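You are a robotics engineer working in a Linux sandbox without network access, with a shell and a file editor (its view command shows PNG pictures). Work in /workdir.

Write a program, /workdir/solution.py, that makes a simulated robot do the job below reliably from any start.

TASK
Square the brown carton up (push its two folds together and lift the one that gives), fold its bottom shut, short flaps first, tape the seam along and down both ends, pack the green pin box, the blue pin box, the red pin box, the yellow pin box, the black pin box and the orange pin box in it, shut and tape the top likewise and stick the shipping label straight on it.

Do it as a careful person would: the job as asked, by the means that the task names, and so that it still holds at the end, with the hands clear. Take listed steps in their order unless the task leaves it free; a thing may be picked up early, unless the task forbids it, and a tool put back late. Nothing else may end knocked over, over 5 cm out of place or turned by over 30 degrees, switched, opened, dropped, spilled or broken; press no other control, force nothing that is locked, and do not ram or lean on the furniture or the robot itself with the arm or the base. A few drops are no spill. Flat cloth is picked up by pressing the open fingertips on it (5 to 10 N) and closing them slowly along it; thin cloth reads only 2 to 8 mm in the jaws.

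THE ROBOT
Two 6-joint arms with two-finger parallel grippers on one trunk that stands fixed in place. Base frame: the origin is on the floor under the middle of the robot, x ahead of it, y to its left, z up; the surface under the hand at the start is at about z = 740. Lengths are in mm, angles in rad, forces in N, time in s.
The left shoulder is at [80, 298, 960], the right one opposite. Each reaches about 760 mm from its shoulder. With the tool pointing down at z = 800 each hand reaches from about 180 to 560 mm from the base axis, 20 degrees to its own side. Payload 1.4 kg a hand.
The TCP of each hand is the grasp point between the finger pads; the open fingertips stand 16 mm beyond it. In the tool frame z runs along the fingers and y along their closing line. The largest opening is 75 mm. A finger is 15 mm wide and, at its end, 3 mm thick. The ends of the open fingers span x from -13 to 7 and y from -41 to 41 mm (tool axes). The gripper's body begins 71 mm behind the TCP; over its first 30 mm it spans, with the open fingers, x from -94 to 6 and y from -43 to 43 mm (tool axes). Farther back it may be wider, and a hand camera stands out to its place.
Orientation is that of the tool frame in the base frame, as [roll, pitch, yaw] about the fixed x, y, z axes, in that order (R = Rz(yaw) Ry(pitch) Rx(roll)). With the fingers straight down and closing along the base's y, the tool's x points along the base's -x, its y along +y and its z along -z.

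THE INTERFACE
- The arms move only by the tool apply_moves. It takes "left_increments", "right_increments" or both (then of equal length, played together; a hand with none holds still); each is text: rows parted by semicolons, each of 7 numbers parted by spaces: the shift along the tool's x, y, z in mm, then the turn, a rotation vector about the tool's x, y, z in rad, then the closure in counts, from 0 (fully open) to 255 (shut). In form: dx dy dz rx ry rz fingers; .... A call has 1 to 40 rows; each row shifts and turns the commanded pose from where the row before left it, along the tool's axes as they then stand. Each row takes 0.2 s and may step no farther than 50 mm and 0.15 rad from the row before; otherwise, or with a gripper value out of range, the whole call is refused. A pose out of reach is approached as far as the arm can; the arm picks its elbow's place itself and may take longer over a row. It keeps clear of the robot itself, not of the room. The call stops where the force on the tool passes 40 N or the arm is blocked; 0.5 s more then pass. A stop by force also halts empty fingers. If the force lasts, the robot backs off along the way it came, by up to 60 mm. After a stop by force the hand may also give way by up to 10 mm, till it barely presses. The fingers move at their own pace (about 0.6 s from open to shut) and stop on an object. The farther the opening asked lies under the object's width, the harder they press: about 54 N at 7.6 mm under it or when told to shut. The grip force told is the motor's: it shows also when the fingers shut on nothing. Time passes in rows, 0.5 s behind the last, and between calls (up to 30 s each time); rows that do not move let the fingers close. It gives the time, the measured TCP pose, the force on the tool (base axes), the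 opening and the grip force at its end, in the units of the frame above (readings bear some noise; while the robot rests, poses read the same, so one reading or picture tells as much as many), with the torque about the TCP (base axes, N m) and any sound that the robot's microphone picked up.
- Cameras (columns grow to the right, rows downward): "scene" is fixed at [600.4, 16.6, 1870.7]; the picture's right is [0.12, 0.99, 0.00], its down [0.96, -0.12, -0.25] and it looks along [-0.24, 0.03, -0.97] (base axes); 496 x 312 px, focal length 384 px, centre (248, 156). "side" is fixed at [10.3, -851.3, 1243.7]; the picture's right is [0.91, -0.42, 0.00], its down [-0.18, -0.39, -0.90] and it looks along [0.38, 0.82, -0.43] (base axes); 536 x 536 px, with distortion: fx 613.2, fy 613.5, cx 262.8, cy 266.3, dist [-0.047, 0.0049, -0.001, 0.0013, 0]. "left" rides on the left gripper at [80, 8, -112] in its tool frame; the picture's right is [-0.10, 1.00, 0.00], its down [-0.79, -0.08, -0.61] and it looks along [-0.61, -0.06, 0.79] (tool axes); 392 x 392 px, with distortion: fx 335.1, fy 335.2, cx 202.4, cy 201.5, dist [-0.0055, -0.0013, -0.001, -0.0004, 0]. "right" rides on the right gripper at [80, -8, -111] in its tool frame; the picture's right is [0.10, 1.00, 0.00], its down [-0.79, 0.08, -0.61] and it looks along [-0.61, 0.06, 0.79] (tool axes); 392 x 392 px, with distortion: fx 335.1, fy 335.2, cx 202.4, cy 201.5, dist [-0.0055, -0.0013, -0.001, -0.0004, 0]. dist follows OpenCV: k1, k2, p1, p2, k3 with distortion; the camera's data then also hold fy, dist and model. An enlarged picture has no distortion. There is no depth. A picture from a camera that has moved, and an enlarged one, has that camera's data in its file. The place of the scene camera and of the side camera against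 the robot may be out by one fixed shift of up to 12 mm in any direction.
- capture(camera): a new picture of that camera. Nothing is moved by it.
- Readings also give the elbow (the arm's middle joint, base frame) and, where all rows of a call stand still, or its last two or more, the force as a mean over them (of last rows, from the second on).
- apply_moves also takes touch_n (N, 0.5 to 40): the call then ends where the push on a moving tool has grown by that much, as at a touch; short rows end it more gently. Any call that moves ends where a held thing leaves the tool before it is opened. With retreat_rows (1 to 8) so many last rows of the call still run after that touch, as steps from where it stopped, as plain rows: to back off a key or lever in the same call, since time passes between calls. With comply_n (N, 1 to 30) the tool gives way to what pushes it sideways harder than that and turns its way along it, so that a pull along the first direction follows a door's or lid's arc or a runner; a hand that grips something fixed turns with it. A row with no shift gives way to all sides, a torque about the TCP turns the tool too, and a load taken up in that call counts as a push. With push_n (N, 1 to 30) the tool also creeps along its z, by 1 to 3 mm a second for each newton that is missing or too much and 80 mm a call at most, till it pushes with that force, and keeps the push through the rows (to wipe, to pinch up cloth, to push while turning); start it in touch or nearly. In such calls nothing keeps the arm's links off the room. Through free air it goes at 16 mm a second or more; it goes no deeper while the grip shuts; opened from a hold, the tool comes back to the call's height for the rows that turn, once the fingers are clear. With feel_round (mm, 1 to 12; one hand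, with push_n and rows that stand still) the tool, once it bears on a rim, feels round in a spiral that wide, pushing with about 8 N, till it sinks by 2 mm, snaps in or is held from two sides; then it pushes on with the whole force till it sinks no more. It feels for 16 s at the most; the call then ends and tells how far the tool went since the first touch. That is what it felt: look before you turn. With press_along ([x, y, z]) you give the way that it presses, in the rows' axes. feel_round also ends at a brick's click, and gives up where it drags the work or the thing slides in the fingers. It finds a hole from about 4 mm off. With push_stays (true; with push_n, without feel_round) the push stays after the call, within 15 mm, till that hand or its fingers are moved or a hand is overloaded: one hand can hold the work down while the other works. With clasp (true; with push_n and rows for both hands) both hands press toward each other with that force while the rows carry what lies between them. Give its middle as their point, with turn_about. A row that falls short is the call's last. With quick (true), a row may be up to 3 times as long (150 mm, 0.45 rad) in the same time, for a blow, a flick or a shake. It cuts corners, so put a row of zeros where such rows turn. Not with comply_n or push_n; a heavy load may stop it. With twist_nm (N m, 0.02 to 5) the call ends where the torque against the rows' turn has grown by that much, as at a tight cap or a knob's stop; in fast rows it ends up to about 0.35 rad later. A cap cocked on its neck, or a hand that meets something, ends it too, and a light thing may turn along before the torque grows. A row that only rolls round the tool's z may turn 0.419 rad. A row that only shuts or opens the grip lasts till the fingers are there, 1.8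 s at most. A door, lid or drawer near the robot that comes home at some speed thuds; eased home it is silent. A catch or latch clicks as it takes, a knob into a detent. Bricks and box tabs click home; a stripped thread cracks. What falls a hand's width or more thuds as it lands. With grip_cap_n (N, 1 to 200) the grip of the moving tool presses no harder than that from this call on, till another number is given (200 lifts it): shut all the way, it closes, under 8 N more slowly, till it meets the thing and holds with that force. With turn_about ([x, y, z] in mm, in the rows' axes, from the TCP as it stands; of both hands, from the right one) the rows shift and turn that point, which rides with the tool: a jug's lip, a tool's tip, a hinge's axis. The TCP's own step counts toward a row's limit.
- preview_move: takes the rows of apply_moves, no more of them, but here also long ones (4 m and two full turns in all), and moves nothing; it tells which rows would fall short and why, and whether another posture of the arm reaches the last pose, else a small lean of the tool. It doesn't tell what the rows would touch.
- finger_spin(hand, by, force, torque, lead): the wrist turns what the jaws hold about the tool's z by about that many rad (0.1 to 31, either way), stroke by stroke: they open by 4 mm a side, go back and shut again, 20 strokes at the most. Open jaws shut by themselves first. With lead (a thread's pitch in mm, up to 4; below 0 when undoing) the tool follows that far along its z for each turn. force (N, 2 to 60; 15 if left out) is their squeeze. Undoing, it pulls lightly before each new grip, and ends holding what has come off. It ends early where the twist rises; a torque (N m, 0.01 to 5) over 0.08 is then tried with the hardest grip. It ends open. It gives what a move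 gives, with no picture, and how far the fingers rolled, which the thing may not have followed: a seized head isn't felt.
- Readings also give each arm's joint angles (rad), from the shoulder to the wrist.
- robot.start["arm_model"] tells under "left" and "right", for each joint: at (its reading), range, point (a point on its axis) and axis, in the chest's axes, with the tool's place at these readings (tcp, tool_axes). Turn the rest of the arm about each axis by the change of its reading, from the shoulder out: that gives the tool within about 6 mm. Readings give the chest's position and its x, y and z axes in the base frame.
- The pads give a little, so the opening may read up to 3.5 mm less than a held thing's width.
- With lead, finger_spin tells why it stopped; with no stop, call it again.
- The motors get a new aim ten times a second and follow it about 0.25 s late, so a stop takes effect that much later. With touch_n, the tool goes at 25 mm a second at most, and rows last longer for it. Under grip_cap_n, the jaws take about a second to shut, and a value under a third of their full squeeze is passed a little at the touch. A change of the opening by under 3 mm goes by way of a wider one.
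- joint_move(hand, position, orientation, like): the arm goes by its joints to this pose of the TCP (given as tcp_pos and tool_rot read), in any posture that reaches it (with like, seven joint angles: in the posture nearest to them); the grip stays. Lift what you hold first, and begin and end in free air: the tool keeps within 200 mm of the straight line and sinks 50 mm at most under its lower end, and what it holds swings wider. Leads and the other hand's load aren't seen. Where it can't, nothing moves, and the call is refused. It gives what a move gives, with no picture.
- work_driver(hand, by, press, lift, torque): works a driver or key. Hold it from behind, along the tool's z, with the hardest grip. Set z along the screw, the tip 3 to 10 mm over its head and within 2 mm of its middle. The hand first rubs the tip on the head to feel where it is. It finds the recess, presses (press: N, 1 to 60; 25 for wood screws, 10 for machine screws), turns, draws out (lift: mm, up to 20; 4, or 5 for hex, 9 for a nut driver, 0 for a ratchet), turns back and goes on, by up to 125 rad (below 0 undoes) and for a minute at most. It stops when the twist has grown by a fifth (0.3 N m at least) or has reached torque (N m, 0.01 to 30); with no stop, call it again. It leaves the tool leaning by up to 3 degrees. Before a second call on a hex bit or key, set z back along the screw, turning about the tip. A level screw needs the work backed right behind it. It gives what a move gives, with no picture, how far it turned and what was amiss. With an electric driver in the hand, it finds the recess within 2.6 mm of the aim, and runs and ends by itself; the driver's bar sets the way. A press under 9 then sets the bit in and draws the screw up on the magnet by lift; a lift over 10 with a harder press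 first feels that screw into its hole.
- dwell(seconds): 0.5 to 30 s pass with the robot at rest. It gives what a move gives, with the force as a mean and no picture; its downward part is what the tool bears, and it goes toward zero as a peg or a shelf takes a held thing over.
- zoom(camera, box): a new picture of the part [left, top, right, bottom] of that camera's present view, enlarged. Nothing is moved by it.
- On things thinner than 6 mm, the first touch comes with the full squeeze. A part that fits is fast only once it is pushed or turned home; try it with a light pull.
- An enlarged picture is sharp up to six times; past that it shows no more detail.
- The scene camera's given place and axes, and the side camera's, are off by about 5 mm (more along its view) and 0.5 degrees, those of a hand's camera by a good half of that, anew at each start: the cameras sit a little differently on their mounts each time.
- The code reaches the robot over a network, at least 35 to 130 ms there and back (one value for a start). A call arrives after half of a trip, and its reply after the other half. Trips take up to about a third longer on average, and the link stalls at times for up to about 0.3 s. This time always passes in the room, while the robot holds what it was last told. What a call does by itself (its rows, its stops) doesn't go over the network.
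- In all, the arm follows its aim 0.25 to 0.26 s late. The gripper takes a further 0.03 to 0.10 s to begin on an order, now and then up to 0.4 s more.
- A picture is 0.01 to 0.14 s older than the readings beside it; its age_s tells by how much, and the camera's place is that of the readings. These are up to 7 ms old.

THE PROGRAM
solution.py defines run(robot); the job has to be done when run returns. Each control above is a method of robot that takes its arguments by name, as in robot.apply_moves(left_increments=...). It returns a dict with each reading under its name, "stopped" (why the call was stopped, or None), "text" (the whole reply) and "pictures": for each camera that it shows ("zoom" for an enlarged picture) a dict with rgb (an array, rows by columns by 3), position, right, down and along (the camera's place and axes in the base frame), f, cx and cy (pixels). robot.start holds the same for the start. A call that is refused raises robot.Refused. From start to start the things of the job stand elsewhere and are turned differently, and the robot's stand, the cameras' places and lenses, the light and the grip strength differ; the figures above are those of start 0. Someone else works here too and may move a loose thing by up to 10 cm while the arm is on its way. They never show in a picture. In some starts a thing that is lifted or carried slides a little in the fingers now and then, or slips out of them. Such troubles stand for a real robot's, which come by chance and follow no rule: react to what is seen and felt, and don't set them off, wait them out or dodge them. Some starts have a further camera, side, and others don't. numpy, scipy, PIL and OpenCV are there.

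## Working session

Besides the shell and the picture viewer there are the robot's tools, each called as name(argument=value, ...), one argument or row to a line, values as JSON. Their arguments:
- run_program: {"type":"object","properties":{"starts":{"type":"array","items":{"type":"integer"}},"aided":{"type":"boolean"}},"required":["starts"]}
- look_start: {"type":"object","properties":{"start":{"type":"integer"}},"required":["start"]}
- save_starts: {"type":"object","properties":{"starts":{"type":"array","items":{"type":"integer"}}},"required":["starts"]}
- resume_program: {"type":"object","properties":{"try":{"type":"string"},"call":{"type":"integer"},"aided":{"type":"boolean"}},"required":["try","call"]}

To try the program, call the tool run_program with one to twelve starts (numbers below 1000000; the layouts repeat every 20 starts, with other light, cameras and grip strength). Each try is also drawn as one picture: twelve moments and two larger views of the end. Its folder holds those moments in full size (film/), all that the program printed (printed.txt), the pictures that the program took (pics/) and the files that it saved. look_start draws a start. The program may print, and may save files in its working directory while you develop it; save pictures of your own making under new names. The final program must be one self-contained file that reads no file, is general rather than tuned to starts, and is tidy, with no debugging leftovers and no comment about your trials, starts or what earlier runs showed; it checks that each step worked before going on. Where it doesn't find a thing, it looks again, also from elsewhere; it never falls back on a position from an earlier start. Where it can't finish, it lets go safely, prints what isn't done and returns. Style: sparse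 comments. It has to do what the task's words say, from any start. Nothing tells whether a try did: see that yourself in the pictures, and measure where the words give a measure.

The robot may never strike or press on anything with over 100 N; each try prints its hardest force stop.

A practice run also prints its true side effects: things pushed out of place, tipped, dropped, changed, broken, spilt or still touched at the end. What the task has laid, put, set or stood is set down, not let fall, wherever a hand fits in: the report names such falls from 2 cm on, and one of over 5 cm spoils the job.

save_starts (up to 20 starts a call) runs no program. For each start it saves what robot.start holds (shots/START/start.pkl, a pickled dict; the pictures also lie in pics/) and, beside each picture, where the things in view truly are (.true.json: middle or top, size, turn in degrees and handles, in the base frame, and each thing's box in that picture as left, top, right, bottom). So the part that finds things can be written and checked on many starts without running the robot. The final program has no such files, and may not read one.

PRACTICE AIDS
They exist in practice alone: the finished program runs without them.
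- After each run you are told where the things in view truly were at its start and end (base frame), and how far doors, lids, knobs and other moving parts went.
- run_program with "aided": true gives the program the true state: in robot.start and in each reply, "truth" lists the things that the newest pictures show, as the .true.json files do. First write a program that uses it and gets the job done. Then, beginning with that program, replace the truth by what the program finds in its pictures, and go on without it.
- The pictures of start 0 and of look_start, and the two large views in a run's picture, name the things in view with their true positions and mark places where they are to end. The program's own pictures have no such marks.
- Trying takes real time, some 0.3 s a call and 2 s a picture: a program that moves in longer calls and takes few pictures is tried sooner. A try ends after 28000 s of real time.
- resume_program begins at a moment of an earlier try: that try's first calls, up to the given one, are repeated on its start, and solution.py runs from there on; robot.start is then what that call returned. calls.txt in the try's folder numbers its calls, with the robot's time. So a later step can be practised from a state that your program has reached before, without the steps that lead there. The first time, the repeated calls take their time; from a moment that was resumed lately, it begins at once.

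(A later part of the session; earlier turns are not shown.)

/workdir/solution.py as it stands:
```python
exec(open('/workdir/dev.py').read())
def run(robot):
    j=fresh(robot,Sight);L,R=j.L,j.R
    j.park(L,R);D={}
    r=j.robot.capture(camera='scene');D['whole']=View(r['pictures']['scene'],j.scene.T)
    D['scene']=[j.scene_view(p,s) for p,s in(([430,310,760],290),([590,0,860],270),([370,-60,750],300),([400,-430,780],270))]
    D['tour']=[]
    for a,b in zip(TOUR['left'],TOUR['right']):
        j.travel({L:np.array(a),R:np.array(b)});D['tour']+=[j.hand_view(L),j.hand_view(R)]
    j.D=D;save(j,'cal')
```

```bash
cd /workdir && cat src/c_vision.py src/d_find.py
```

```text
TOUR = {"left": [[-0.46, 0.59, 1.19, 1.4, 0.49, 0.05], [-0.37, 0.18, 2.52, 0.48, 0.41, 0.6],
                 [0.75, -0.79, 2.22, 0.61, 1.66, 0.89], [1.2, -0.42, 2.06, 1.15, 2.12, 1.67],
                 [0.25, 0.63, 1.06, 1.31, 1.27, 0.38], [0.67, 0.41, 1.62, 1.4, 2.29, -0.65],
                 [1.19, -0.04, 2.48, 0.11, 2.64, -1.78], [0.53, 0.11, 2.42, -0.48, 2.16, -0.69]],
        "right": [[0.95, -0.19, 1.44, 1.2, 2.13, -1.61], [0.16, 0.14, 2.35, -0.5, 0.94, 0.25],
                  [0.38, 0.36, 0.99, 1.37, 1.44, 0.37], [-0.22, 0.65, 1.25, 1.33, 0.84, -0.18],
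                  [0.74, -0.1, 2.52, -0.11, 1.69, 0.72], [1.1, -0.35, 2.2, 1.07, 2.2, 1.79],
                  [0.01, -0.42, 2.37, 0.17, 0.85, 1.86], [-0.03, 0.55, 1.32, 1.25, 0.51, 1.41]]}


class View:
    """A picture without distortion and the place of its camera."""

    def __init__(self, picture, T, arm=None):
        self.rgb, self.T = np.ascontiguousarray(picture["rgb"]), T
        self.f, self.centre = picture["f"], vec(picture["cx"], picture["cy"]) - 0.5
        self.side, self.links = (arm.side, arm.links) if arm else (0, None)
        self.free, self.blurred = np.ones(self.rgb.shape[:2], np.uint8), {}

    def pixels(self, points):
        c = at(inv(self.T), points)
        return self.f * c[..., :2] / np.maximum(c[..., 2:], 1) + self.centre

    def rays(self, pixels):
        d = (np.asarray(pixels, float) - self.centre) / self.f
        return np.concatenate([d, np.ones_like(d[..., :1])], -1) @ self.T[:3, :3].T

    def on_level(self, pixels, z):
        d = self.rays(pixels)
        return self.T[:3, 3] + d * (z - self.T[2, 3]) / np.minimum(d[..., 2:], -1e-3)

    def plan(self, frame, half, step=1.0):
        """The picture laid on a frame's x-y plane (rows run along x), and where it shows anything."""
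        n = np.round(np.divide(half, step)).astype(int)
        B = (inv(self.T) @ frame)[:3]
        B = np.column_stack([B[:, 1] * step, B[:, 0] * step, B[:, 3] - step * (B[:, :2] @ n)])
        H = np.array([[self.f, 0, self.centre[0]], [0, self.f, self.centre[1]], [0, 0, 1]]) @ B
        size, flags = (2 * int(n[1]) + 1, 2 * int(n[0]) + 1), cv2.WARP_INVERSE_MAP
        coarser = min(8, round(step * self.f / max(50, (inv(self.T) @ frame)[2, 3])))
        if coarser not in self.blurred:
            self.blurred[coarser] = cv2.GaussianBlur(self.rgb.astype(np.float32), (0, 0), 0.3 * coarser + 0.1)
        rgb = self.blurred[coarser]
        ahead = B[2, 0] * np.arange(size[0]) + B[2, 1] * np.arange(size[1])[:, None] + B[2, 2] > 30
        return (cv2.warpPerspective(rgb, H, size, flags=flags | cv2.INTER_LINEAR, borderMode=cv2.BORDER_REPLICATE),
                cv2.warpPerspective(self.free, H, size, flags=flags | cv2.INTER_NEAREST) * ahead)

    def hide(self, balls):
        for c, r in zip(at(inv(self.T), balls[:, :3]), balls[:, 3]):
            if c[2] > r + 10:
                u = np.clip(self.f * c[:2] / c[2] + self.centre, -1e4, 1e4)
                cv2.circle(self.free, (int(u[0]), int(u[1])), int(1.15 * self.f * r / c[2]) + 2, 0, -1)


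def features(view):
    sift = cv2.SIFT_create(700, contrastThreshold=0.02, enable_precise_upscale=True)
    keys, marks = sift.detectAndCompute(cv2.cvtColor(view.rgb, cv2.COLOR_RGB2GRAY), view.free)
    if len(keys) < 2:
        return np.zeros((0, 2)), np.zeros((0, 128))
    return (np.array([k.pt for k in keys]) - view.centre) / view.f, np.sqrt(marks / marks.sum(1, keepdims=True))


def crossing(origins, rays, index):
    """For each index, the point nearest to its rays."""
    rays = rays / np.linalg.norm(rays, axis=1, keepdims=True)
    across = np.eye(3) - rays[:, :, None] * rays[:, None, :]
    A, b = summed(index, across), summed(index, across @ origins[..., None])
    return np.linalg.solve(A + 1e-7 * np.eye(3), b)[..., 0]


def summed(index, values):
    return np.add.reduceat(values, np.flatnonzero(np.r_[1, np.diff(index)]))


def matches(views, marks):
    """Pairs of (view, feature) that look alike."""
    pairs = []
    for i, k in itertools.combinations(range(len(views)), 2):
        if (views[i].side or views[k].side) and len(marks[i]) and len(marks[k]):
            far = 2 - 2 * marks[i] @ marks[k].T
            best, two = far.argmin(1), np.partition(far, 1, axis=1)[:, :2]
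            good = np.flatnonzero((two[:, 0] < 0.55 * two[:, 1]) & (far.argmin(0)[best] == np.arange(len(best))))
            pairs += [((i, a), (k, best[a])) for a in good]
    return pairs


def joined(pairs):
    parent, tracks = {}, {}

    def root(a):
        while parent.setdefault(a, a) != a:
            a = parent[a]
        return a

    for a, b in pairs:
        parent[root(a)] = root(b)
    for a in parent:
        tracks.setdefault(root(a), []).append(a)
    return [t for t in tracks.values() if len({i for i, _ in t}) == len(t)]


class Bundle:
    """Fits each arm's joint offsets, camera mount and base shift, and the scene camera's place, to the views."""
    SPREAD = np.r_[np.tile(np.repeat([0.01, 0.05, 0.004, 2, 4], 3), 2), [0.01] * 3, [8] * 3]

    def __init__(self, views, arms):
        self.views, self.arms = views, {arm.side: arm for arm in arms}
        self.spots, marks = zip(*map(features, views))
        self.x = np.zeros(36)
        pairs = matches(views, marks)
        pairs = [p for p, ok in zip(pairs, self.adjust(pairs, [40])[1] < 45) if ok]
        self.adjust(pairs[::1 + len(pairs) // 2500], [25, 25, 12, 12, 6, 6, 3, 3, 1.5, 1.5], True)
        tracks = joined([p for p, ok in zip(pairs, self.adjust(pairs, [1])[1] < 2.0) if ok])
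        points, miss = self.adjust(tracks, [1.5, 1, 0.7, 0.5, 0.5, 0.5], True, 0.001)
        self.points = points[(miss < 1) & (np.array([len(t) for t in tracks]) > 2)]
        self.ties = sum(m < 1 and any(not views[i].side for i, _ in t) for t, m in zip(tracks, miss))

    def shift(self, side):
        """The readings are nearly true at the pose in which the arm started."""
        x, home = self.x[15 * (side > 0):], self.arms[side].home
        T, points, ways = chain(side, home + x[:6])
        return x[12:15] + fk(side, home)[:3, 3] - T[:3, 3], -np.cross(ways, T[:3, 3] - points)

    def camera(self, view, slack=0.0):
        """Its pose, and the twist of that pose for each unknown."""
        x, twists = self.x, np.zeros((36, 6))
        if view.side:
            first = 15 * (view.side > 0)
            T, points, ways = chain(view.side, view.links + x[first:first + 6] + slack)
            shift, change = self.shift(view.side)
            twists[first:first + 6] = np.c_[ways, np.cross(points + shift, ways) + change]
            twists[first + 12:first + 15, 3:] = np.eye(3)
            own = np.c_[ways, np.cross(points + shift, ways)]
            T, first = shifted(T, shift) @ self.arms[view.side].nominal_mount, first + 6
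        else:
            T, first, own = view.T, 30, np.zeros((6, 6))
        T = T @ pose(rot(x[first:first + 3]), x[first + 3:first + 6])
        ways = T[:3, :3].T
        twists[first:first + 6] = np.block([[ways, np.cross(T[:3, 3], ways)], [0 * ways, ways]])
        return T, twists, own

    def adjust(self, tracks, scales, fit=False, slack=0.0):
        """Robust Gauss-Newton steps; slack lets each view's joints stray a little."""
        seen = np.array([i for t in tracks for i, _ in t])
        index = np.array([k for k, t in enumerate(tracks) for _ in t])
        spots = np.array([self.spots[i][a] for t in tracks for i, a in t])
        focal = np.array([v.f for v in self.views])[seen, None]
        stray = np.zeros((len(self.views), 6))
        points = None
        for scale in scales:
            poses, twists, joints = map(np.array, zip(*[self.camera(v, s * slack) for v, s in zip(self.views, stray)]))
            moves = twists * self.SPREAD[:, None]
            if slack:
                own = np.eye(len(stray))[:, :, None, None] * joints * slack
                moves = np.concatenate([moves, own.reshape(len(stray), -1, 6)], 1)
            R, origins = poses[seen, :3, :3], poses[seen, :3, 3]
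            if points is None or not slack:
                points = crossing(origins, (R @ np.c_[spots, np.ones(len(spots))][..., None])[..., 0], index)
            c = ((points[index] - origins)[:, None] @ R)[:, 0]
            depth = np.maximum(c[:, 2:], 1)
            r = (c[:, :2] / depth - spots) * focal
            inside = (abs(points - [450, 0, 880]) < [420, 900, 230]).all(1)[index] & (c[:, 2] > 80)
            miss = np.where(inside, np.linalg.norm(r, axis=1), 1e3)
            if not fit:
                break
            w = (inside / np.sqrt(scale ** 2 + miss ** 2))[:, None]
            Jp = np.concatenate([np.broadcast_to(np.eye(2), (len(c), 2, 2)), -(c[:, :2] / depth)[..., None]], 2)
            Jp = (w * focal / depth)[..., None] * Jp @ R.transpose(0, 2, 1)
            J = -np.concatenate([np.cross(points[index][:, None], Jp), Jp], 2) @ moves.transpose(0, 2, 1)[seen]
            r = (w * r)[..., None]
            Hp = np.linalg.inv(summed(index, Jp.transpose(0, 2, 1) @ Jp) + 1e-6 * np.eye(3))
            gp, W = summed(index, Jp.transpose(0, 2, 1) @ r), summed(index, J.transpose(0, 2, 1) @ Jp)
            J, WH = J.reshape(-1, J.shape[2]), W @ Hp
            prior = np.r_[self.x / self.SPREAD, stray.ravel()][:J.shape[1]]
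            H = J.T @ J + np.eye(len(prior)) - np.tensordot(WH, W, ([0, 2], [0, 2]))
            step = -np.linalg.solve(H, J.T @ r.ravel() + prior - (WH @ gp).sum(0)[:, 0])
            points = points - (Hp @ (gp + (step @ W)[..., None]))[..., 0]
            self.x += step[:36] * self.SPREAD
            if slack:
                stray += step[36:].reshape(-1, 6)
        return points, np.maximum.reduceat(miss, np.flatnonzero(np.r_[1, np.diff(index)]))


def oblong(x0, x1, y0, y1, z=0.0):
    return [(x0, x1, y0, y0, z), (x0, x1, y1, y1, z), (x0, x0, y0, y1, z), (x1, x1, y0, y1, z)]


def ring(x, y, r, z):
    h = 0.25 * r
    return [e for s in (-r, r) for e in ((x - h, x + h, y + s, y + s, z), (x + s, x + s, y - h, y + h, z))]


WOOD = vec(0.64, 0.53, 0.40)
COLOURS = {"green": (0.33, 0.52, 0.36), "blue": (0.28, 0.42, 0.65), "red": (0.68, 0.32, 0.3),
           "yellow": (0.84, 0.68, 0.26), "black": (0.25, 0.24, 0.25), "orange": (0.84, 0.46, 0.27)}
# Patterns: (x0, x1, y0, y1, brightness), or a disc where y1 is None. Edges: (x0, x1, y0, y1, z), along x or y.
BOX_PATTERN = [(-39, 39, -18, 18, 0.0), (-33, 33, -12.5, 12.5, 1.0)]
BOX_EDGES = oblong(-33, 33, -12.7, 12.7)
LABEL_PATTERN = [(-56, 56, -25, 79, 0.0), (-38, 38, -57, 57, 1.0), (-26, 26, -44, -24, 0.6)]
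LABEL_EDGES = oblong(-38, 38, -57, 57)
GUN_PATTERN = [(-315, -45, 0, 115, 0.0), (-295, -165, 22, 45, 1.0), (-106.5, 58.5, 54, None, 0.3),
               (-106.5, 58.5, 37, None, 1.0)]
GUN_EDGES = [(-290, -170, b, b, 11) for b in (22.8, 43.8)] + ring(-106.5, 58.5, 37, 25) * 3 + ring(0, 0, 12, 25) * 3
FLAT_EDGES = ([(u, u, -270, -52, 12) for u in (-128, -48, 48, 128)] + [(u, u, -48, 110, 10) for u in (-124, -44, 44, 124)]
              + [(-48, 48, 111, 111, 8), (-48, 48, -272, -272, 10)]
              + [(a, b, v, v, z) for a, b in ((-124, -50), (50, 124))
                 for v, z in ((-51, 12), (-49, 12), (-51, 12), (-49, 12), (108, 8), (-269, 10))])
LEAFLET_LEAN = rad(19)


def white_of(view):
    """The colour of white in a picture, from the wood of the table."""
    rgb, seen = view.plan(level(400, 0, TABLE), (200, 650), 8)
    pixels = rgb[seen > 0]
    warmth = np.log((pixels[:, 0] + 5) / (pixels[:, 2] + 5))
    return np.median(pixels[abs(warmth - np.percentile(warmth, 70)) < 0.1], 0) / WOOD.astype(np.float32)


def paleness(rgb):
    return rgb.min(2)


def redness(rgb):
    return np.clip((rgb[..., 0] - rgb[..., 1]) / (rgb[..., 0] + rgb[..., 1] + 0.2), 0.08, 0.4) * 2


def search(view, frame, half, feature, pattern, turns, step=2.0, count=1):
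    """Places in a frame's plane where the picture is most like a pattern: (likeness, pose), best first."""
    rgb, seen = view.plan(frame, half, step)
    if seen.mean() < 0.05:
        return []
    picture = feature(rgb / white_of(view))
    picture[seen == 0] = np.median(picture[seen > 0])
    x0, x1, y0, y1, _ = pattern[0]
    middle = vec(x0 + x1, y0 + y1, 0) / 2
    n = int(math.hypot(x1 - x0, y1 - y0) / 2 / step) + 1
    grid = np.mgrid[-n:n + 0.6:0.5, -n:n + 0.6:0.5].transpose(1, 2, 0) * step - step / 4
    best, way = np.zeros((2, *picture.shape), np.float32)
    for turn in turns:
        x, y = np.moveaxis(grid @ rz(turn)[:2, :2] + middle[:2], 2, 0)
        drawn = np.zeros((*x.shape, 2), np.float32)
        for a, b, c, d, value in pattern:
            drawn[np.hypot(x - a, y - b) < c if d is None else (x > a) & (x < b) & (y > c) & (y < d)] = value, 1
        shape, mask = cv2.split(cv2.resize(drawn, (2 * n + 1,) * 2, interpolation=cv2.INTER_AREA))
        shape, mask = shape - mask * shape.sum() / mask.sum(), mask / mask.sum()
        shape /= np.sqrt((shape ** 2).sum() * (mask > 0).sum())
        spread = cv2.filter2D(picture ** 2, -1, mask) - cv2.filter2D(picture, -1, mask) ** 2
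        likeness = cv2.filter2D(picture, -1, shape) / np.sqrt(np.maximum(spread, 0) + 0.003)
        way[likeness > best] = turn
        best = np.maximum(best, likeness)
    found = []
    for _ in range(count):
        i, k = np.unravel_index(best.argmax(), best.shape)
        place = (vec(i, k) - np.array(best.shape) // 2) * step
        found.append((float(best[i, k]), frame @ level(*place, 0, float(way[i, k])) @ pose(None, -middle)))
        cv2.circle(best, (int(k), int(i)), int(36 / step), 0, -1)
    return found


def edge_sums(view, frame, half, step):
    """Running sums of edge strength along x and along y."""
    rgb, seen = view.plan(frame, half, step)
    rgb = np.log(np.maximum(rgb, 0) + 15)
    seen = cv2.erode(seen, np.ones((5, 5), np.uint8))
    sums = []
    for axis in (0, 1):
        smooth = cv2.blur(rgb, (1, 9) if axis == 0 else (9, 1))
        slope = cv2.Sobel(smooth, -1, 1 - axis, axis, scale=0.125)
        strength = np.sqrt(cv2.transform(slope * slope, np.ones((1, 3)) / 3))
        sums.append(np.cumsum(np.where(seen > 0, strength / (strength + 0.04) - 0.2, 0), axis, np.float32))
    return sums


def fit_edges(views, edges, frame, reach, turns, step):
    """Shifts and turns a frame in its plane until the edges lie on those in the pictures: (score, pose)."""
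    edges = np.array(edges, float)
    r = int(reach / step)
    middle = vec(edges[:, :2].min() + edges[:, :2].max(), edges[:, 2:4].min() + edges[:, 2:4].max(), 0) / 2
    cells = np.round((edges[:, :4] - middle[[0, 0, 1, 1]]) / step).astype(int)
    n = np.array([abs(cells[:, :2]).max(), abs(cells[:, 2:]).max()]) + r + 1
    cells += np.repeat(n - r, 2)
    scores = np.zeros((len(turns), 2 * r + 1, 2 * r + 1))
    for score, turn in zip(scores, turns):
        for view, z in itertools.product(views, set(edges[:, 4])):
            sums = edge_sums(view, frame @ level(*middle[:2], z, turn), n * step, step)
            for i0, i1, k0, k1 in cells[edges[:, 4] == z]:
                total = sums[int(i0 == i1)]
                score += total[i1:, k1:][:2 * r + 1, :2 * r + 1] - total[i0:, k0:][:2 * r + 1, :2 * r + 1]
    scores /= len(views) * (np.diff(cells[:, :2]) + np.diff(cells[:, 2:])).sum()
    peak = np.array(np.unravel_index(scores.argmax(), scores.shape))
    place = peak.astype(float)
    for axis, e in enumerate(np.eye(3, dtype=int)):
        if 0 < peak[axis] < scores.shape[axis] - 1:
            a, b, c = (scores[peak[0] + s].max() if axis == 0 else scores[tuple(peak + s * e)] for s in (-1, 0, 1))
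            place[axis] += (a - c) / (2 * (a - 2 * b + c) - 1e-9)
    turn = np.interp(place[0], range(len(turns)), turns)
    return scores.max(), frame @ level(*middle[:2], 0, turn) @ pose(None, np.r_[(place[1:] - r) * step, 0] - middle)


def spread_of(limit, step):
    return rad(np.arange(-limit, limit + step / 2, step))


def colour_of(view, box):
    """How far the band on a pin box's lid is from the likeliest colour, and that colour's name."""
    rgb, seen = view.plan(box, (36, 21), 1.0)
    white = np.percentile(rgb[6:-6, 4:25], 85, axis=(0, 1))
    band, ends = rgb[:, 30:].reshape(-1, 3) / white, rgb[[0, 1, -2, -1], 5:25].reshape(-1, 3) / white
    colour, rim = (np.log(np.median(a[a.min(1) <= np.percentile(a.min(1), 60)], 0) + 0.1) for a in (band, ends))
    far = {name: np.linalg.norm((colour - np.log(np.add(c, 0.1))) @ (np.eye(3) - 0.25)) for name, c in COLOURS.items()}
    name = min(far, key=far.get)
    lettering = np.diff(paleness(rgb[8:-8, 32:38] / white), axis=0).std()
    return far[name] + 0.5 * np.linalg.norm((colour - rim) @ (np.eye(3) - 0.25)) + 1 - seen.mean() - min(0.3, 4 * lettering), name


def find_boxes(view, middle, half):
    """Pin boxes in a picture, by colour: (doubt, pose of the lid's middle)."""
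    found = {}
    for likeness, label in search(view, level(*middle[:2], TABLE + 30), half, paleness, BOX_PATTERN,
                                  rad(np.arange(0, 180, 10)), step=2.5, count=9):
        if likeness > 0.5:
            score, label = fit_edges([view], BOX_EDGES, label, 3, spread_of(6, 2), 0.8)
            ways = [label @ level(0, 6.5, 0), label @ level(0, -6.5, 0, math.pi)]
            (doubt, name), box = min(((colour_of(view, box), box) for box in ways), key=lambda a: a[0][0])
            if score > 0.4 and doubt < min(0.25, found.get(name, [1])[0]):
                found[name] = doubt, box
    return found


def find_gun(view, middle, half):
    for likeness, gun in search(view, level(*middle[:2], TABLE + 50), half, redness, GUN_PATTERN,
                                rad(np.arange(-120, 60, 4)), step=4):
        if likeness > 0.6:
            return fit_edges([view], GUN_EDGES, shifted(gun, -21 * Z), 10, spread_of(4, 1), 1.0)[1]
    return None


def find_label(view, middle, half):
    for likeness, label in search(view, level(*middle[:2], TABLE + 75), half, paleness, LABEL_PATTERN,
                                  rad(np.arange(-140, -40, 5)), step=3):
        if likeness > 0.6:
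            return fit_edges([view], LABEL_EDGES, label, 6, spread_of(5, 1), 0.7)[1]
    return None


def find_flat(views, guess, reach):
    """The flat carton: the frame lies under the middle of the long wall that rests on the table."""
    edges = [(*e[:4], 11) for e in FLAT_EDGES]
    flat = fit_edges(views, edges, guess, reach, spread_of(18, 1.2), 2.5)[1]
    return fit_edges(views, FLAT_EDGES, flat, 7, spread_of(1.5, 0.5), 1.0)


def find_leaflet(points, views):
    """The middle of the leaflet's foot; x points away from the robot."""
    points = points[(points[:, 2] > TABLE + 45) & (points[:, 0] > 420) & (abs(points[:, 1]) < 350)]
    foot = points[:, 0] - (points[:, 2] - TABLE) * math.tan(LEAFLET_LEAN)
    points, foot = (a[abs(foot - np.median(foot)) < 18] for a in (points, foot))
    middle = (points[:, 1].min() + points[:, 1].max()) / 2
    slope, x = np.polyfit(points[:, 1] - middle, foot, 1)
    frame = level(x, middle, TABLE, -math.atan(slope))
    face = frame @ pose(ry(LEAFLET_LEAN - math.pi / 2))
    face = fit_edges(views, [(20, 290, y, y, 0) for y in (-210, 210)], face, 90, [0.0], 3.0)[1]
    return frame @ pose(None, (inv(frame) @ face)[1, 3] * Y)
```

```bash
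cd /workdir && cat src/e_sight.py dev.py show.sh mont.py; cat t_sv.py; nproc; free -g
```

```text
GUN_BALLS = np.array([[-285, 33, 0, 18], [-255, 33, 0, 18], [-225, 33, 0, 18], [-195, 33, 0, 18], [-106, 58, 0, 56],
                      [-60, 20, 0, 30], [-150, 45, 0, 30], [-25, 10, 0, 26], [0, 0, 0, 22]], float)


def gun_blocks(gun):
    return [block(gun, -297, -160, 21, 45, -29, 16), block(gun, -165, -50, 4, 114, -29, 29),
            block(gun, -60, 13, -13, 40, -29, 29)]


def flat_blocks(flat):
    return [block(flat, -128, 128, -272, 112, 0, 12)]


class Sight(Motion):
    def __init__(self, robot):
        super().__init__(robot)
        picture = robot.start["pictures"]["scene"]
        self.scene = View(picture, camera_pose(picture))
        self.leaflet = self.gun = self.label = self.carton = None
        self.boxes = {}

    def hand_view(self, arm, box=(0, 0, 392, 392)):
        picture = self.robot.zoom(camera=arm.name, box=[int(v) for v in box])["pictures"]["zoom"]
        view = View(picture, arm.now @ arm.mount, arm)
        half = arm.gap / 2
        for s in (-1, 1):
            finger = [[9, s * (half - 1), 19], [9, s * (half + 5), 19], [9, s * (half + 14), -20],
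                      [9, s * (half + 50), -75], [9, s * (half - 2), -75], [-16, s * (half - 2), 19],
                      [-55, s * (half - 2), -55], [-16, s * (half + 5), 19]]
            outline = cv2.convexHull(view.pixels(at(arm.now, finger)).astype(np.int32))
            cv2.fillConvexPoly(view.free, outline, 0)
        view.free[max(0, int(view.centre[1] + 0.42 * view.f)):] = 0
        view.hide(self.other(arm).balls()[4:])
        return view

    def scene_view(self, middle, reach):
        """Enlarges the scene camera's picture round a point."""
        corners = self.scene.pixels([middle + reach * rz(a)[:, 0] for a in rad(np.arange(0, 360, 45))])
        size = self.scene.rgb.shape[1::-1]
        low, high = np.clip(corners.min(0), 0, np.subtract(size, 40)), np.clip(corners.max(0) + 1, 40, size)
        picture = self.robot.zoom(camera="scene", box=[int(v) for v in (*low, *high)])["pictures"]["zoom"]
        view = View(picture, self.scene.T)
        for arm in (self.L, self.R):
            view.hide(arm.balls())
        return view

    def view_from(self, arm, target, distance, near=None):
        """Takes a picture of a place from as steeply above it as the arm can, without straying far from near."""
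        near = arm.ik(arm.aim if near is None else near)
        bearing = math.atan2(target[1] + 300 * arm.side, target[0] - 60)

        def posed(option):
            tilt, swing, roll = rad(option)
            frame = pose(rz(bearing + swing) @ ry(-tilt) @ rz(roll) @ axes(-Z, Y), target)
            return frame @ pose(None, -distance * Z) @ pose(rx(-0.22)) @ inv(arm.mount)

        def worth(option, floor):
            T = posed(option)
            cost = option[0] / 60 + 0.15 * abs(arm.ik(T) - near).max()
            return min(0.7, self.ease(arm, [T], (), (floor + cost) / 3)) * 3 - cost

        option, _ = best_of(itertools.product((10, 25, 40, 55), (0, -35, 35), (0, -45, 45, -90, 90)), worth)
        arm.fingers = 0
        self.travel({arm: posed(option)})
        return self.hand_view(arm)

    def calibrate(self):
        """Looks over the table with all three cameras, and fits the robot's model to the pictures."""
        L, R = self.L, self.R
        self.park(L, R)
        views = [self.scene_view(vec(*middle), reach) for middle, reach in
                 (((430, 310, 760), 290), ((590, 0, 860), 270), ((370, -60, 750), 300), ((400, -430, 780), 270))]
        for left, right in zip(TOUR["left"], TOUR["right"]):
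            self.travel({L: np.array(left), R: np.array(right)})
            views += [self.hand_view(L), self.hand_view(R)]
        bundle = Bundle(views, (L, R))
        if len(bundle.points) < 30:
            raise Failed("the cameras' pictures could not be matched")
        for arm, x in ((L, bundle.x), (R, bundle.x[15:])):
            arm.offset, arm.shift, arm.last = x[:6], bundle.shift(arm.side)[0], None
            arm.mount = arm.nominal_mount @ pose(rot(x[6:9]), x[9:12])
        for view in views + [self.scene]:
            view.T = bundle.camera(view)[0]
        self.survey(views, bundle.points)

    def survey(self, views, points):
        left, right = ([v for v in views if v.side == side] for side in (-1, 1))
        self.leaflet = find_leaflet(points, views[1:2])
        self.blocks["leaflet"] = [block(self.leaflet @ pose(ry(LEAFLET_LEAN)), -2, 70, -214, 214, 0, 310),
                                  block(self.leaflet, 0, 136, -214, 214, 0, 60)]
        self.blocks["wall"] = [block(self.leaflet, 130, 300, -1000, 1000, -100, 1000)]
        for view in views[:1] + left:
            if len(self.boxes) < len(COLOURS):
                for name, (_, box) in find_boxes(view, self.on_table(-130, 350), (260, 260)).items():
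                    self.set_box(name, self.boxes.get(name, box))
        gun = first(find_gun(v, self.on_table(-130, -350), (230, 200)) for v in views[3:4] + right)
        label = first(find_label(v, self.on_table(-150, -520), (230, 180)) for v in views[3:4] + right)
        if gun is None or label is None:
            raise Failed("the tape gun or the label was not found")
        self.set_gun(gun)
        self.set_label(label)
        self.carton = find_flat(views[2:3], level(*self.on_table(-190, 40), TABLE), 130)[1]
        self.blocks["carton"] = flat_blocks(self.carton)

    def on_table(self, x, y):
        """A place on the table, from the foot of the leaflet."""
        return at(self.leaflet, [x, y, 0])[:2]

    def set_box(self, name, box):
        self.boxes[name], self.blocks[name] = box, [block(box, -37.5, 37.5, -22, 22, -30, 0)]

    def set_gun(self, gun):
        self.gun, self.blocks["gun"] = gun, gun_blocks(gun)

    def set_label(self, label):
        self.label = label
        self.blocks["feeder"] = [block(label, -60, 60, -34, 86, -75, 0)]
        self.blocks["label"] = [block(label, -38, 38, -57, 57, -3, 1)]


def first(results):
    return next((r for r in results if r is not None), None)
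# development harness: exec'd by the experiment solution.py
import glob as _g, pickle, time, os, sys, traceback
for _f in sorted(_g.glob('/workdir/src/*.py')): exec(compile(open(_f).read(),_f,'exec'))
from PIL import Image
np.set_printoptions(precision=1,suppress=True,linewidth=200)
_log=open('log.txt','a') if '/runs/' in os.getcwd() else sys.stdout
def log(*a):
    print(*a,file=_log,flush=True)
class Counting:
    def __init__(s,robot,n=0):
        s.r=robot;s.n=n;s.start=robot.start;s.Refused=robot.Refused;s.t=robot.start.get('t',0);s.truth={};s.pics=0;s.note(robot.start)
    def note(s,r):
        s.last=r.get('truth') or []
        for t in s.last: s.truth[t['name']+(str([round(v/60) for v in t['centre']]) if t['name']=='pin box' else '')]=t
    def __getattr__(s,k):
        f=getattr(s.r,k)
        def g(**kw):
            s.n+=1
            r=f(**kw)
            s.t=r.get('t',s.t)
            if 'truth' in r: s.note(r)
            if r.get('stopped'): log('   STOP',s.n,r['stopped'][:90])
            h=[l for l in r['text'].split('\n') if l.startswith('heard') and set(l[7:].split(', '))!={'rip'}]
            if h: log('   SOUND',s.n,h)
            if 'short by' in r.get('text',''): log('   TEXT',s.n,[l for l in r['text'].split('\n') if 'short by' in l][0][:200])
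            return r
        return g
def plain(v):
    if isinstance(v,View): return ('VIEW',{**v.__dict__,'blurred':{}})
    if isinstance(v,list): return [plain(x) for x in v]
    if isinstance(v,dict): return {k:plain(x) for k,x in v.items()}
    return v
def unplain(v):
    if isinstance(v,tuple) and len(v)==2 and isinstance(v[0],str) and v[0]=='VIEW':
        o=View.__new__(View);o.__dict__.update(v[1],blurred={});return o
    if isinstance(v,list): return [unplain(x) for x in v]
    if isinstance(v,dict): return {k:unplain(x) for k,x in v.items()}
    return v
def save(j,name):
    d=plain({k:v for k,v in j.__dict__.items() if k not in('robot','L','R','reply')})
    pickle.dump((j.robot.n,d,j.L.__dict__,j.R.__dict__,j.robot.truth),open(f'ck_{name}.pkl','wb'));log('CHECKPOINT',name,'call',j.robot.n,'t',j.robot.t)
def load(cls,robot,path):
    n,d,l,r,truth=pickle.load(open('/workdir/runs/'+path+'.pkl','rb'))
    j=cls.__new__(cls);j.__dict__.update(unplain(d))
    if robot is not None: j.robot=Counting(robot,n);j.reply=robot.start;j.robot.truth=truth
    else: j.truth=truth
    j.L=Arm.__new__(Arm);j.L.__dict__.update(l);j.R=Arm.__new__(Arm);j.R.__dict__.update(r)
    return j
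_k=[0]
def keep(rgb,name):
    _k[0]+=1;Image.fromarray(rgb).save(f's{_k[0]:02d}_{name}.png')
def shot(j,name,centre,size=250,cam='side'):
    if cam not in j.cams: cam='scene'
    p=j.cams[cam];c=at(inv(camera_pose(p)),centre);u=p['f']*c[:2]/c[2]+[p['cx'],p['cy']];h=p['f']*size/c[2]
    H,W=p['shape'][:2];hx=h*W/H
    r=j.robot.zoom(camera=cam,box=[int(max(0,u[0]-hx)),int(max(0,u[1]-h)),int(min(W,u[0]+hx)),int(min(H,u[1]+h))])
    keep(r['pictures']['zoom']['rgb'],name+'_'+cam);return r.get('truth')
def cams_of(robot): return {c:{**{k:v for k,v in p.items() if k!='rgb'},'shape':p['rgb'].shape} for c,p in robot.start['pictures'].items()}
def state(j,tag='',arms=None):
    log(tag,'n',j.robot.n,*[f"| {a.name[0]} now {a.now[:3,3]} aim-now {a.aim[:3,3]-a.now[:3,3]} dr {deg(rotvec(a.aim[:3,:3]@a.now[:3,:3].T))} F {a.force} gap {a.gap}" for a in arms or (j.L,j.R)])
def brief(T):
    s=[]
    for t in T or []:
        n=t['name'].replace('brown carton','C')
        if 'now' in t: s.append(f"{''.join(w[0] for w in n.split()[1:])}={t['now']:.0f}" if 'wall' not in n else f"{n.split()[1]}W={t['now']:.0f}")
        elif n in('C','red tape gun'): s.append(f"{n[-3:]}{[int(v) for v in t['centre']]} yaw{t['yaw']:.0f} tilt{t['tilt']}")
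    return ' '.join(sorted(s))
def fresh(robot,cls):
    j=cls(Counting(robot));j.cams=cams_of(robot);return j
def tget(T,name):
    return next((t for t in T or [] if t['name']==name or t['name']=='brown carton '+name),None)
def mg(arm,Ts): return np.round([arm.margin(T) for T in Ts],2).tolist()
def look2(j,n,c,size=220):
    T=shot(j,n,vec(*c),size);T2=j.robot.capture(camera='scene').get('truth') or [];T=list({t['name']:t for t in (T or [])+T2}.values());log(n,brief(T));return T
#!/bin/bash
# show.sh COLS WIDTH : log + montage of the newest run's s*.png
d=$(ls -d /workdir/runs/*/ | tail -1); cd $d; echo $d; cut -c1-${3:-260} log.txt; ls s[0-9]*.png >/dev/null 2>&1 && python3 /workdir/mont.py $1 $2 s[0-9]*.png; date +%T
import sys
from PIL import Image, ImageDraw
def mont(files,out,cols=3,w=536,labels=True):
    ims=[Image.open(f).convert('RGB') if isinstance(f,str) else f for f in files]
    ims=[i.resize((w,int(i.height*w/i.width)),Image.LANCZOS) for i in ims]
    rows=[ims[i:i+cols] for i in range(0,len(ims),cols)]
    H=sum(max(i.height for i in r) for r in rows)
    W=Image.new('RGB',(w*min(cols,len(ims)),H));y=0;k=0
    for r in rows:
        for j,i in enumerate(r):
            W.paste(i,(j*w,y))
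            if labels and isinstance(files[k],str):
                d=ImageDraw.Draw(W);t=files[k].split('/')[-1][:-4];d.rectangle([j*w,y,j*w+7*len(t),y+12],fill=(0,0,0));d.text((j*w+2,y),t,fill=(255,255,0))
            k+=1
        y+=max(i.height for i in r)
    W.save(out)
if __name__=='__main__':
    mont(sys.argv[3:],'/workdir/tmp/m.png',int(sys.argv[1]),int(sys.argv[2]))
exec(open('dev.py').read())
class Fake:
    def __init__(s,k): s.start=pickle.load(open(f'shots/{k}/start.pkl','rb'))
for k in (0,9,1,3,4,5,6,10,12,15,17,18):
    V,P,T=pickle.load(open(f'tmp/cal{k}.pkl','rb'));V=unplain(V);t0=time.time()
    j=Sight(Fake(k));j.survey(V,P);E=[]
    for n,b in j.boxes.items():
        t=min([t for t in T.values() if t['name']=='pin box'],key=lambda t:np.linalg.norm(t['centre']-b[:3,3]));E.append(np.r_[b[:2,3]-t['centre'][:2],wrap(deg(yaw_of(b))-t['yaw'])])
    E=np.array(E);E[:,:2]-=np.median(E[:,:2],0);print(k,len(E),abs(E).max(0),'t %.1f'%(time.time()-t0),j.leaflet[:2,3],j.carton[:2,3],j.gun[:2,3],j.label[:2,3])
    pickle.dump({a:getattr(j,a) for a in('leaflet','gun','label','carton','boxes','blocks')},open(f'tmp/lay{k}.pkl','wb'))
2
               total        used        free      shared  buff/cache   available
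Mem:               3           0           3           0           0           3
Swap:              0           0           0
```

```bash
cd /workdir && for r in 014 022 023; do echo "=== $r"; cat runs/${r}_start0/solution.py; done; ls runs/039_start1
```

```text
=== 014
exec(open('/workdir/dev.py').read())
def run(robot):
    j=load(Motion,robot,'012_start0/ck_down');L,R=j.L,j.R
    F=pose(rz(rad(6)),[435,86,740]);u,v=F[:3,0],F[:3,1]
    def lt(y,z,a=38): return tip(at(F,[20,y,z]),-v*np.tan(rad(a))-Z+.1*u,-u)
    def rt(y,z,a=-3): return tip(at(F,[15,y,z]),v*np.tan(rad(a))-Z+.3*u,-u)
    def loc(a): return at(inv(F)@a.now,[0,0,16])
    def look(n):
        T=shot(j,n,at(F,[0,-40,80]),230);log(n,brief(T),loc(L),loc(R),L.force,R.force)
        return max(min(t['now'],180-t['now']) for t in T if 'wall' in t['name'])
    zl=loc(L)[2];zr=loc(R)[2];log(zl,zr)
    j.move({L:lt(120,zl-3),R:rt(-283,zr+3)})
    def push(f,el=0,fl=None):
        d=v*np.cos(el)-Z*np.sin(el)
        L.loads['p']=(-v*f*np.cos(el),[0,0,14]);R.loads['p']=(d*f,[0,0,10])
    for ff in (8,16,25):
        push(ff);j.move({L:lt(112,zl-3),R:rt(-272,zr+3)},step=2,rest=3)
    j.move({R:rt(-270,zr+30)},step=3,rest=2)
    if look('open')<6: return
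    def arc(t):
        t=rad(t);return rt(-110-162*np.cos(t)-3*np.sin(t),160*np.sin(t)-8,-3)
    for t,f in [(16,15),(22,8),(30,5),(45,4),(60,4),(75,4),(90,4)]:
        push(f,rad(t*.42));j.move({L:lt(112,zl-3),R:arc(t)},step=6)
        if t in(22,45,75,90): look(f'a{t}')
    save(j,'a90')
    for t in (100,):
        push(4,rad(t*.42));j.move({L:lt(112,zl-3),R:arc(t)},step=6);look(f'a{t}')
    push(0);j.move({L:lt(112,zl-3),R:[arc(90),arc(75),arc(60)]},step=8);look('rel')
=== 022
exec(open('/workdir/dev.py').read())
def run(robot):
    j=load(Motion,robot,'014_start0/ck_a90');L,R=j.L,j.R
    F=pose(rz(rad(4)),[437,84,740]);u,v=F[:3,0],F[:3,1];W=44;zl=6.2
    def lt(y,z,a=38): return tip(at(F,[20,y,z]),-v*np.tan(rad(a))-Z+.1*u,-u)
    def r0(t):
        t=rad(t);return tip(at(F,[15,-110-162*np.cos(t)-3*np.sin(t),160*np.sin(t)-8]),v*np.tan(rad(-3))-Z+.3*u,-u)
    cp=vec(0,-W/2,2)
    def rt(y,z,a=30):
        Rm=axes(v*np.tan(rad(a))-Z+.2*u,-u);return pose(Rm,at(F,[15,y,z])-Rm@cp)
    def loc(a): return at(inv(F)@a.now,[0,0,16] if a is L else cp)
    def look(n):
        T=shot(j,n,at(F,[0,-20,90]),230);log(n,brief(T),loc(L),loc(R),L.force,R.force)
        return [t['now'] for t in T if t['name'].endswith(('left wall','right wall'))][0]
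    def arc(t,dz=0,a=30,dy=0):
        t=rad(t);return rt(-111-160*np.cos(t)-3*np.sin(t)+dy,160*np.sin(t)+6+dz,a)
    L.loads={};R.loads={}
    j.move({L:lt(114,zl-3),R:[r0(a) for a in range(85,19,-5)]},step=12)
    j.move({R:shifted(R.aim,-v*25+Z*25)});th=look('rel')
    R.fingers=counts(W)
    j.move({R:[arc(th,45,dy=-25),arc(th,4,dy=-12)]},step=15);look('grip');save(j,'grip')
    def push(f,el=0):
        d=v*np.cos(el)-Z*np.sin(el)
        L.loads['p']=(-v*f*np.cos(el),[0,0,14]);R.loads['p']=(d*f,cp)
    for t,f in [(th,6),(38,5),(50,4),(65,3),(80,2)]:
        push(f,rad(t*.42));j.move({L:lt(112,zl-3),R:arc(t)},step=6)
        if t in(50,): look(f'a{t}')
    L.loads={};R.loads={'p':(-Z*6+v,[0,W/2,14])}
    j.move({L:lt(114,zl-3),R:arc(86,0,22)},step=4,rest=3);look('top');save(j,'top')
    j.move({L:[lt(130,20),lt(200,110),lt(300,220,20)]},step=20);look('loff');save(j,'loff')
    for t in (120,140,160):
        R.loads={'p':(-Z*4+v,[0,W/2,14])}
        j.move({R:[arc(a,0,22) for a in range(90,106,5)]},step=10);R.loads={}
        j.move({R:[arc(a,0,22) for a in range(110,t+1,5)]},step=10,rest=3);look(f'a{t}')
        j.move({R:[arc(a,4,26) for a in range(t,74,-5)]},step=12,rest=2);look(f'r{t}');save(j,f'r{t}')
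=== 023
exec(open('/workdir/dev.py').read())
def run(robot):
    j=load(Motion,robot,'022_start0/ck_r140');L,R=j.L,j.R
    def look(n,c=(410,0,860)):
        T=shot(j,n,vec(*c),260);log(n,brief(T),L.force,R.force);return T
    L.loads={};R.loads={}
    j.move({R:shifted(R.aim,vec(0,-40,50))});R.fingers=255;L.fingers=255
    T=look('free');c=tget(T,'brown carton');th=rad([t['now'] for t in T if t['name'].endswith(('left wall','right wall'))][0])
    F=pose(rz(rad(c['yaw']+90)),[*c['centre'][:2],740])
    M=F@pose(None,[0,-80*np.cos(th),3+80*np.sin(th)])
    def hand(arm,M,out,p,dz=0,g=35):
        # M: carton middle; hand pitched by p in M's axes
        s=arm.side;p=rad(p);g=rad(g)
        d=vec(np.sin(p),0,-np.cos(p));x=vec(-np.cos(p),0,-np.sin(p))
        return M@tip([0,-s*(113+out),dz],s*Y*np.cos(g)+d*np.sin(g),x)
    p0=50
    for a in (L,R): log(a.name,[round(a.margin(hand(a,M,o,p)),2) for o in (0,30) for p in (30,40,50,60)])
    j.move({L:shifted(hand(L,M,40,p0),Z*90),R:shifted(hand(R,M,40,p0),Z*90)})
    g={L:hand(L,M,15,p0,-5),R:hand(R,M,15,p0,5)};j.move(g);j.settle(g);look('pre');save(j,'pre')
    def both(M,f):
        for a in (L,R): a.loads={'c':(M[:3,1]*a.side*f,[0,0,16])} if f else {}
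    both(M,6);j.move({L:hand(L,M,0,p0,-5),R:hand(R,M,0,p0,5)},step=3,rest=2);look('clasp');state(j)
    def go(Ms,**k): j.move({L:[hand(L,m,0,p0,-5) for m in Ms],R:[hand(R,m,0,p0,5) for m in Ms]},**k)
    M1=pose(None,[410,-40,900]);both(M1,6)
    go([shifted(M,Z*30),M1],step=12);look('up');state(j)
    for a in (45,90):
        Ms=[M1@pose(ry(rad(b))) for b in range(a-30,a+1,15)]
        log([[round(h.margin(hand(h,m,0,p0)),2) for h in (L,R)] for m in Ms])
        go(Ms,step=12,turn=.08);look(f't{a}');state(j)
    M2=pose(ry(rad(90)),[410,-40,868]);go([M2],step=6);look('down');state(j)
    both(M2,0);j.move({L:hand(L,M2,30,p0,-5),R:hand(R,M2,30,p0,5)},step=6);T=look('off');save(j,'stand')
    for t in T: log({k:v for k,v in t.items() if k in('name','centre','now','yaw','tilt','foot_top_z')}) if 'carton' in t['name'] else 0
calls.txt
ck_cal.pkl
film
film.png
log.txt
pics
printed.txt
solution.py
```

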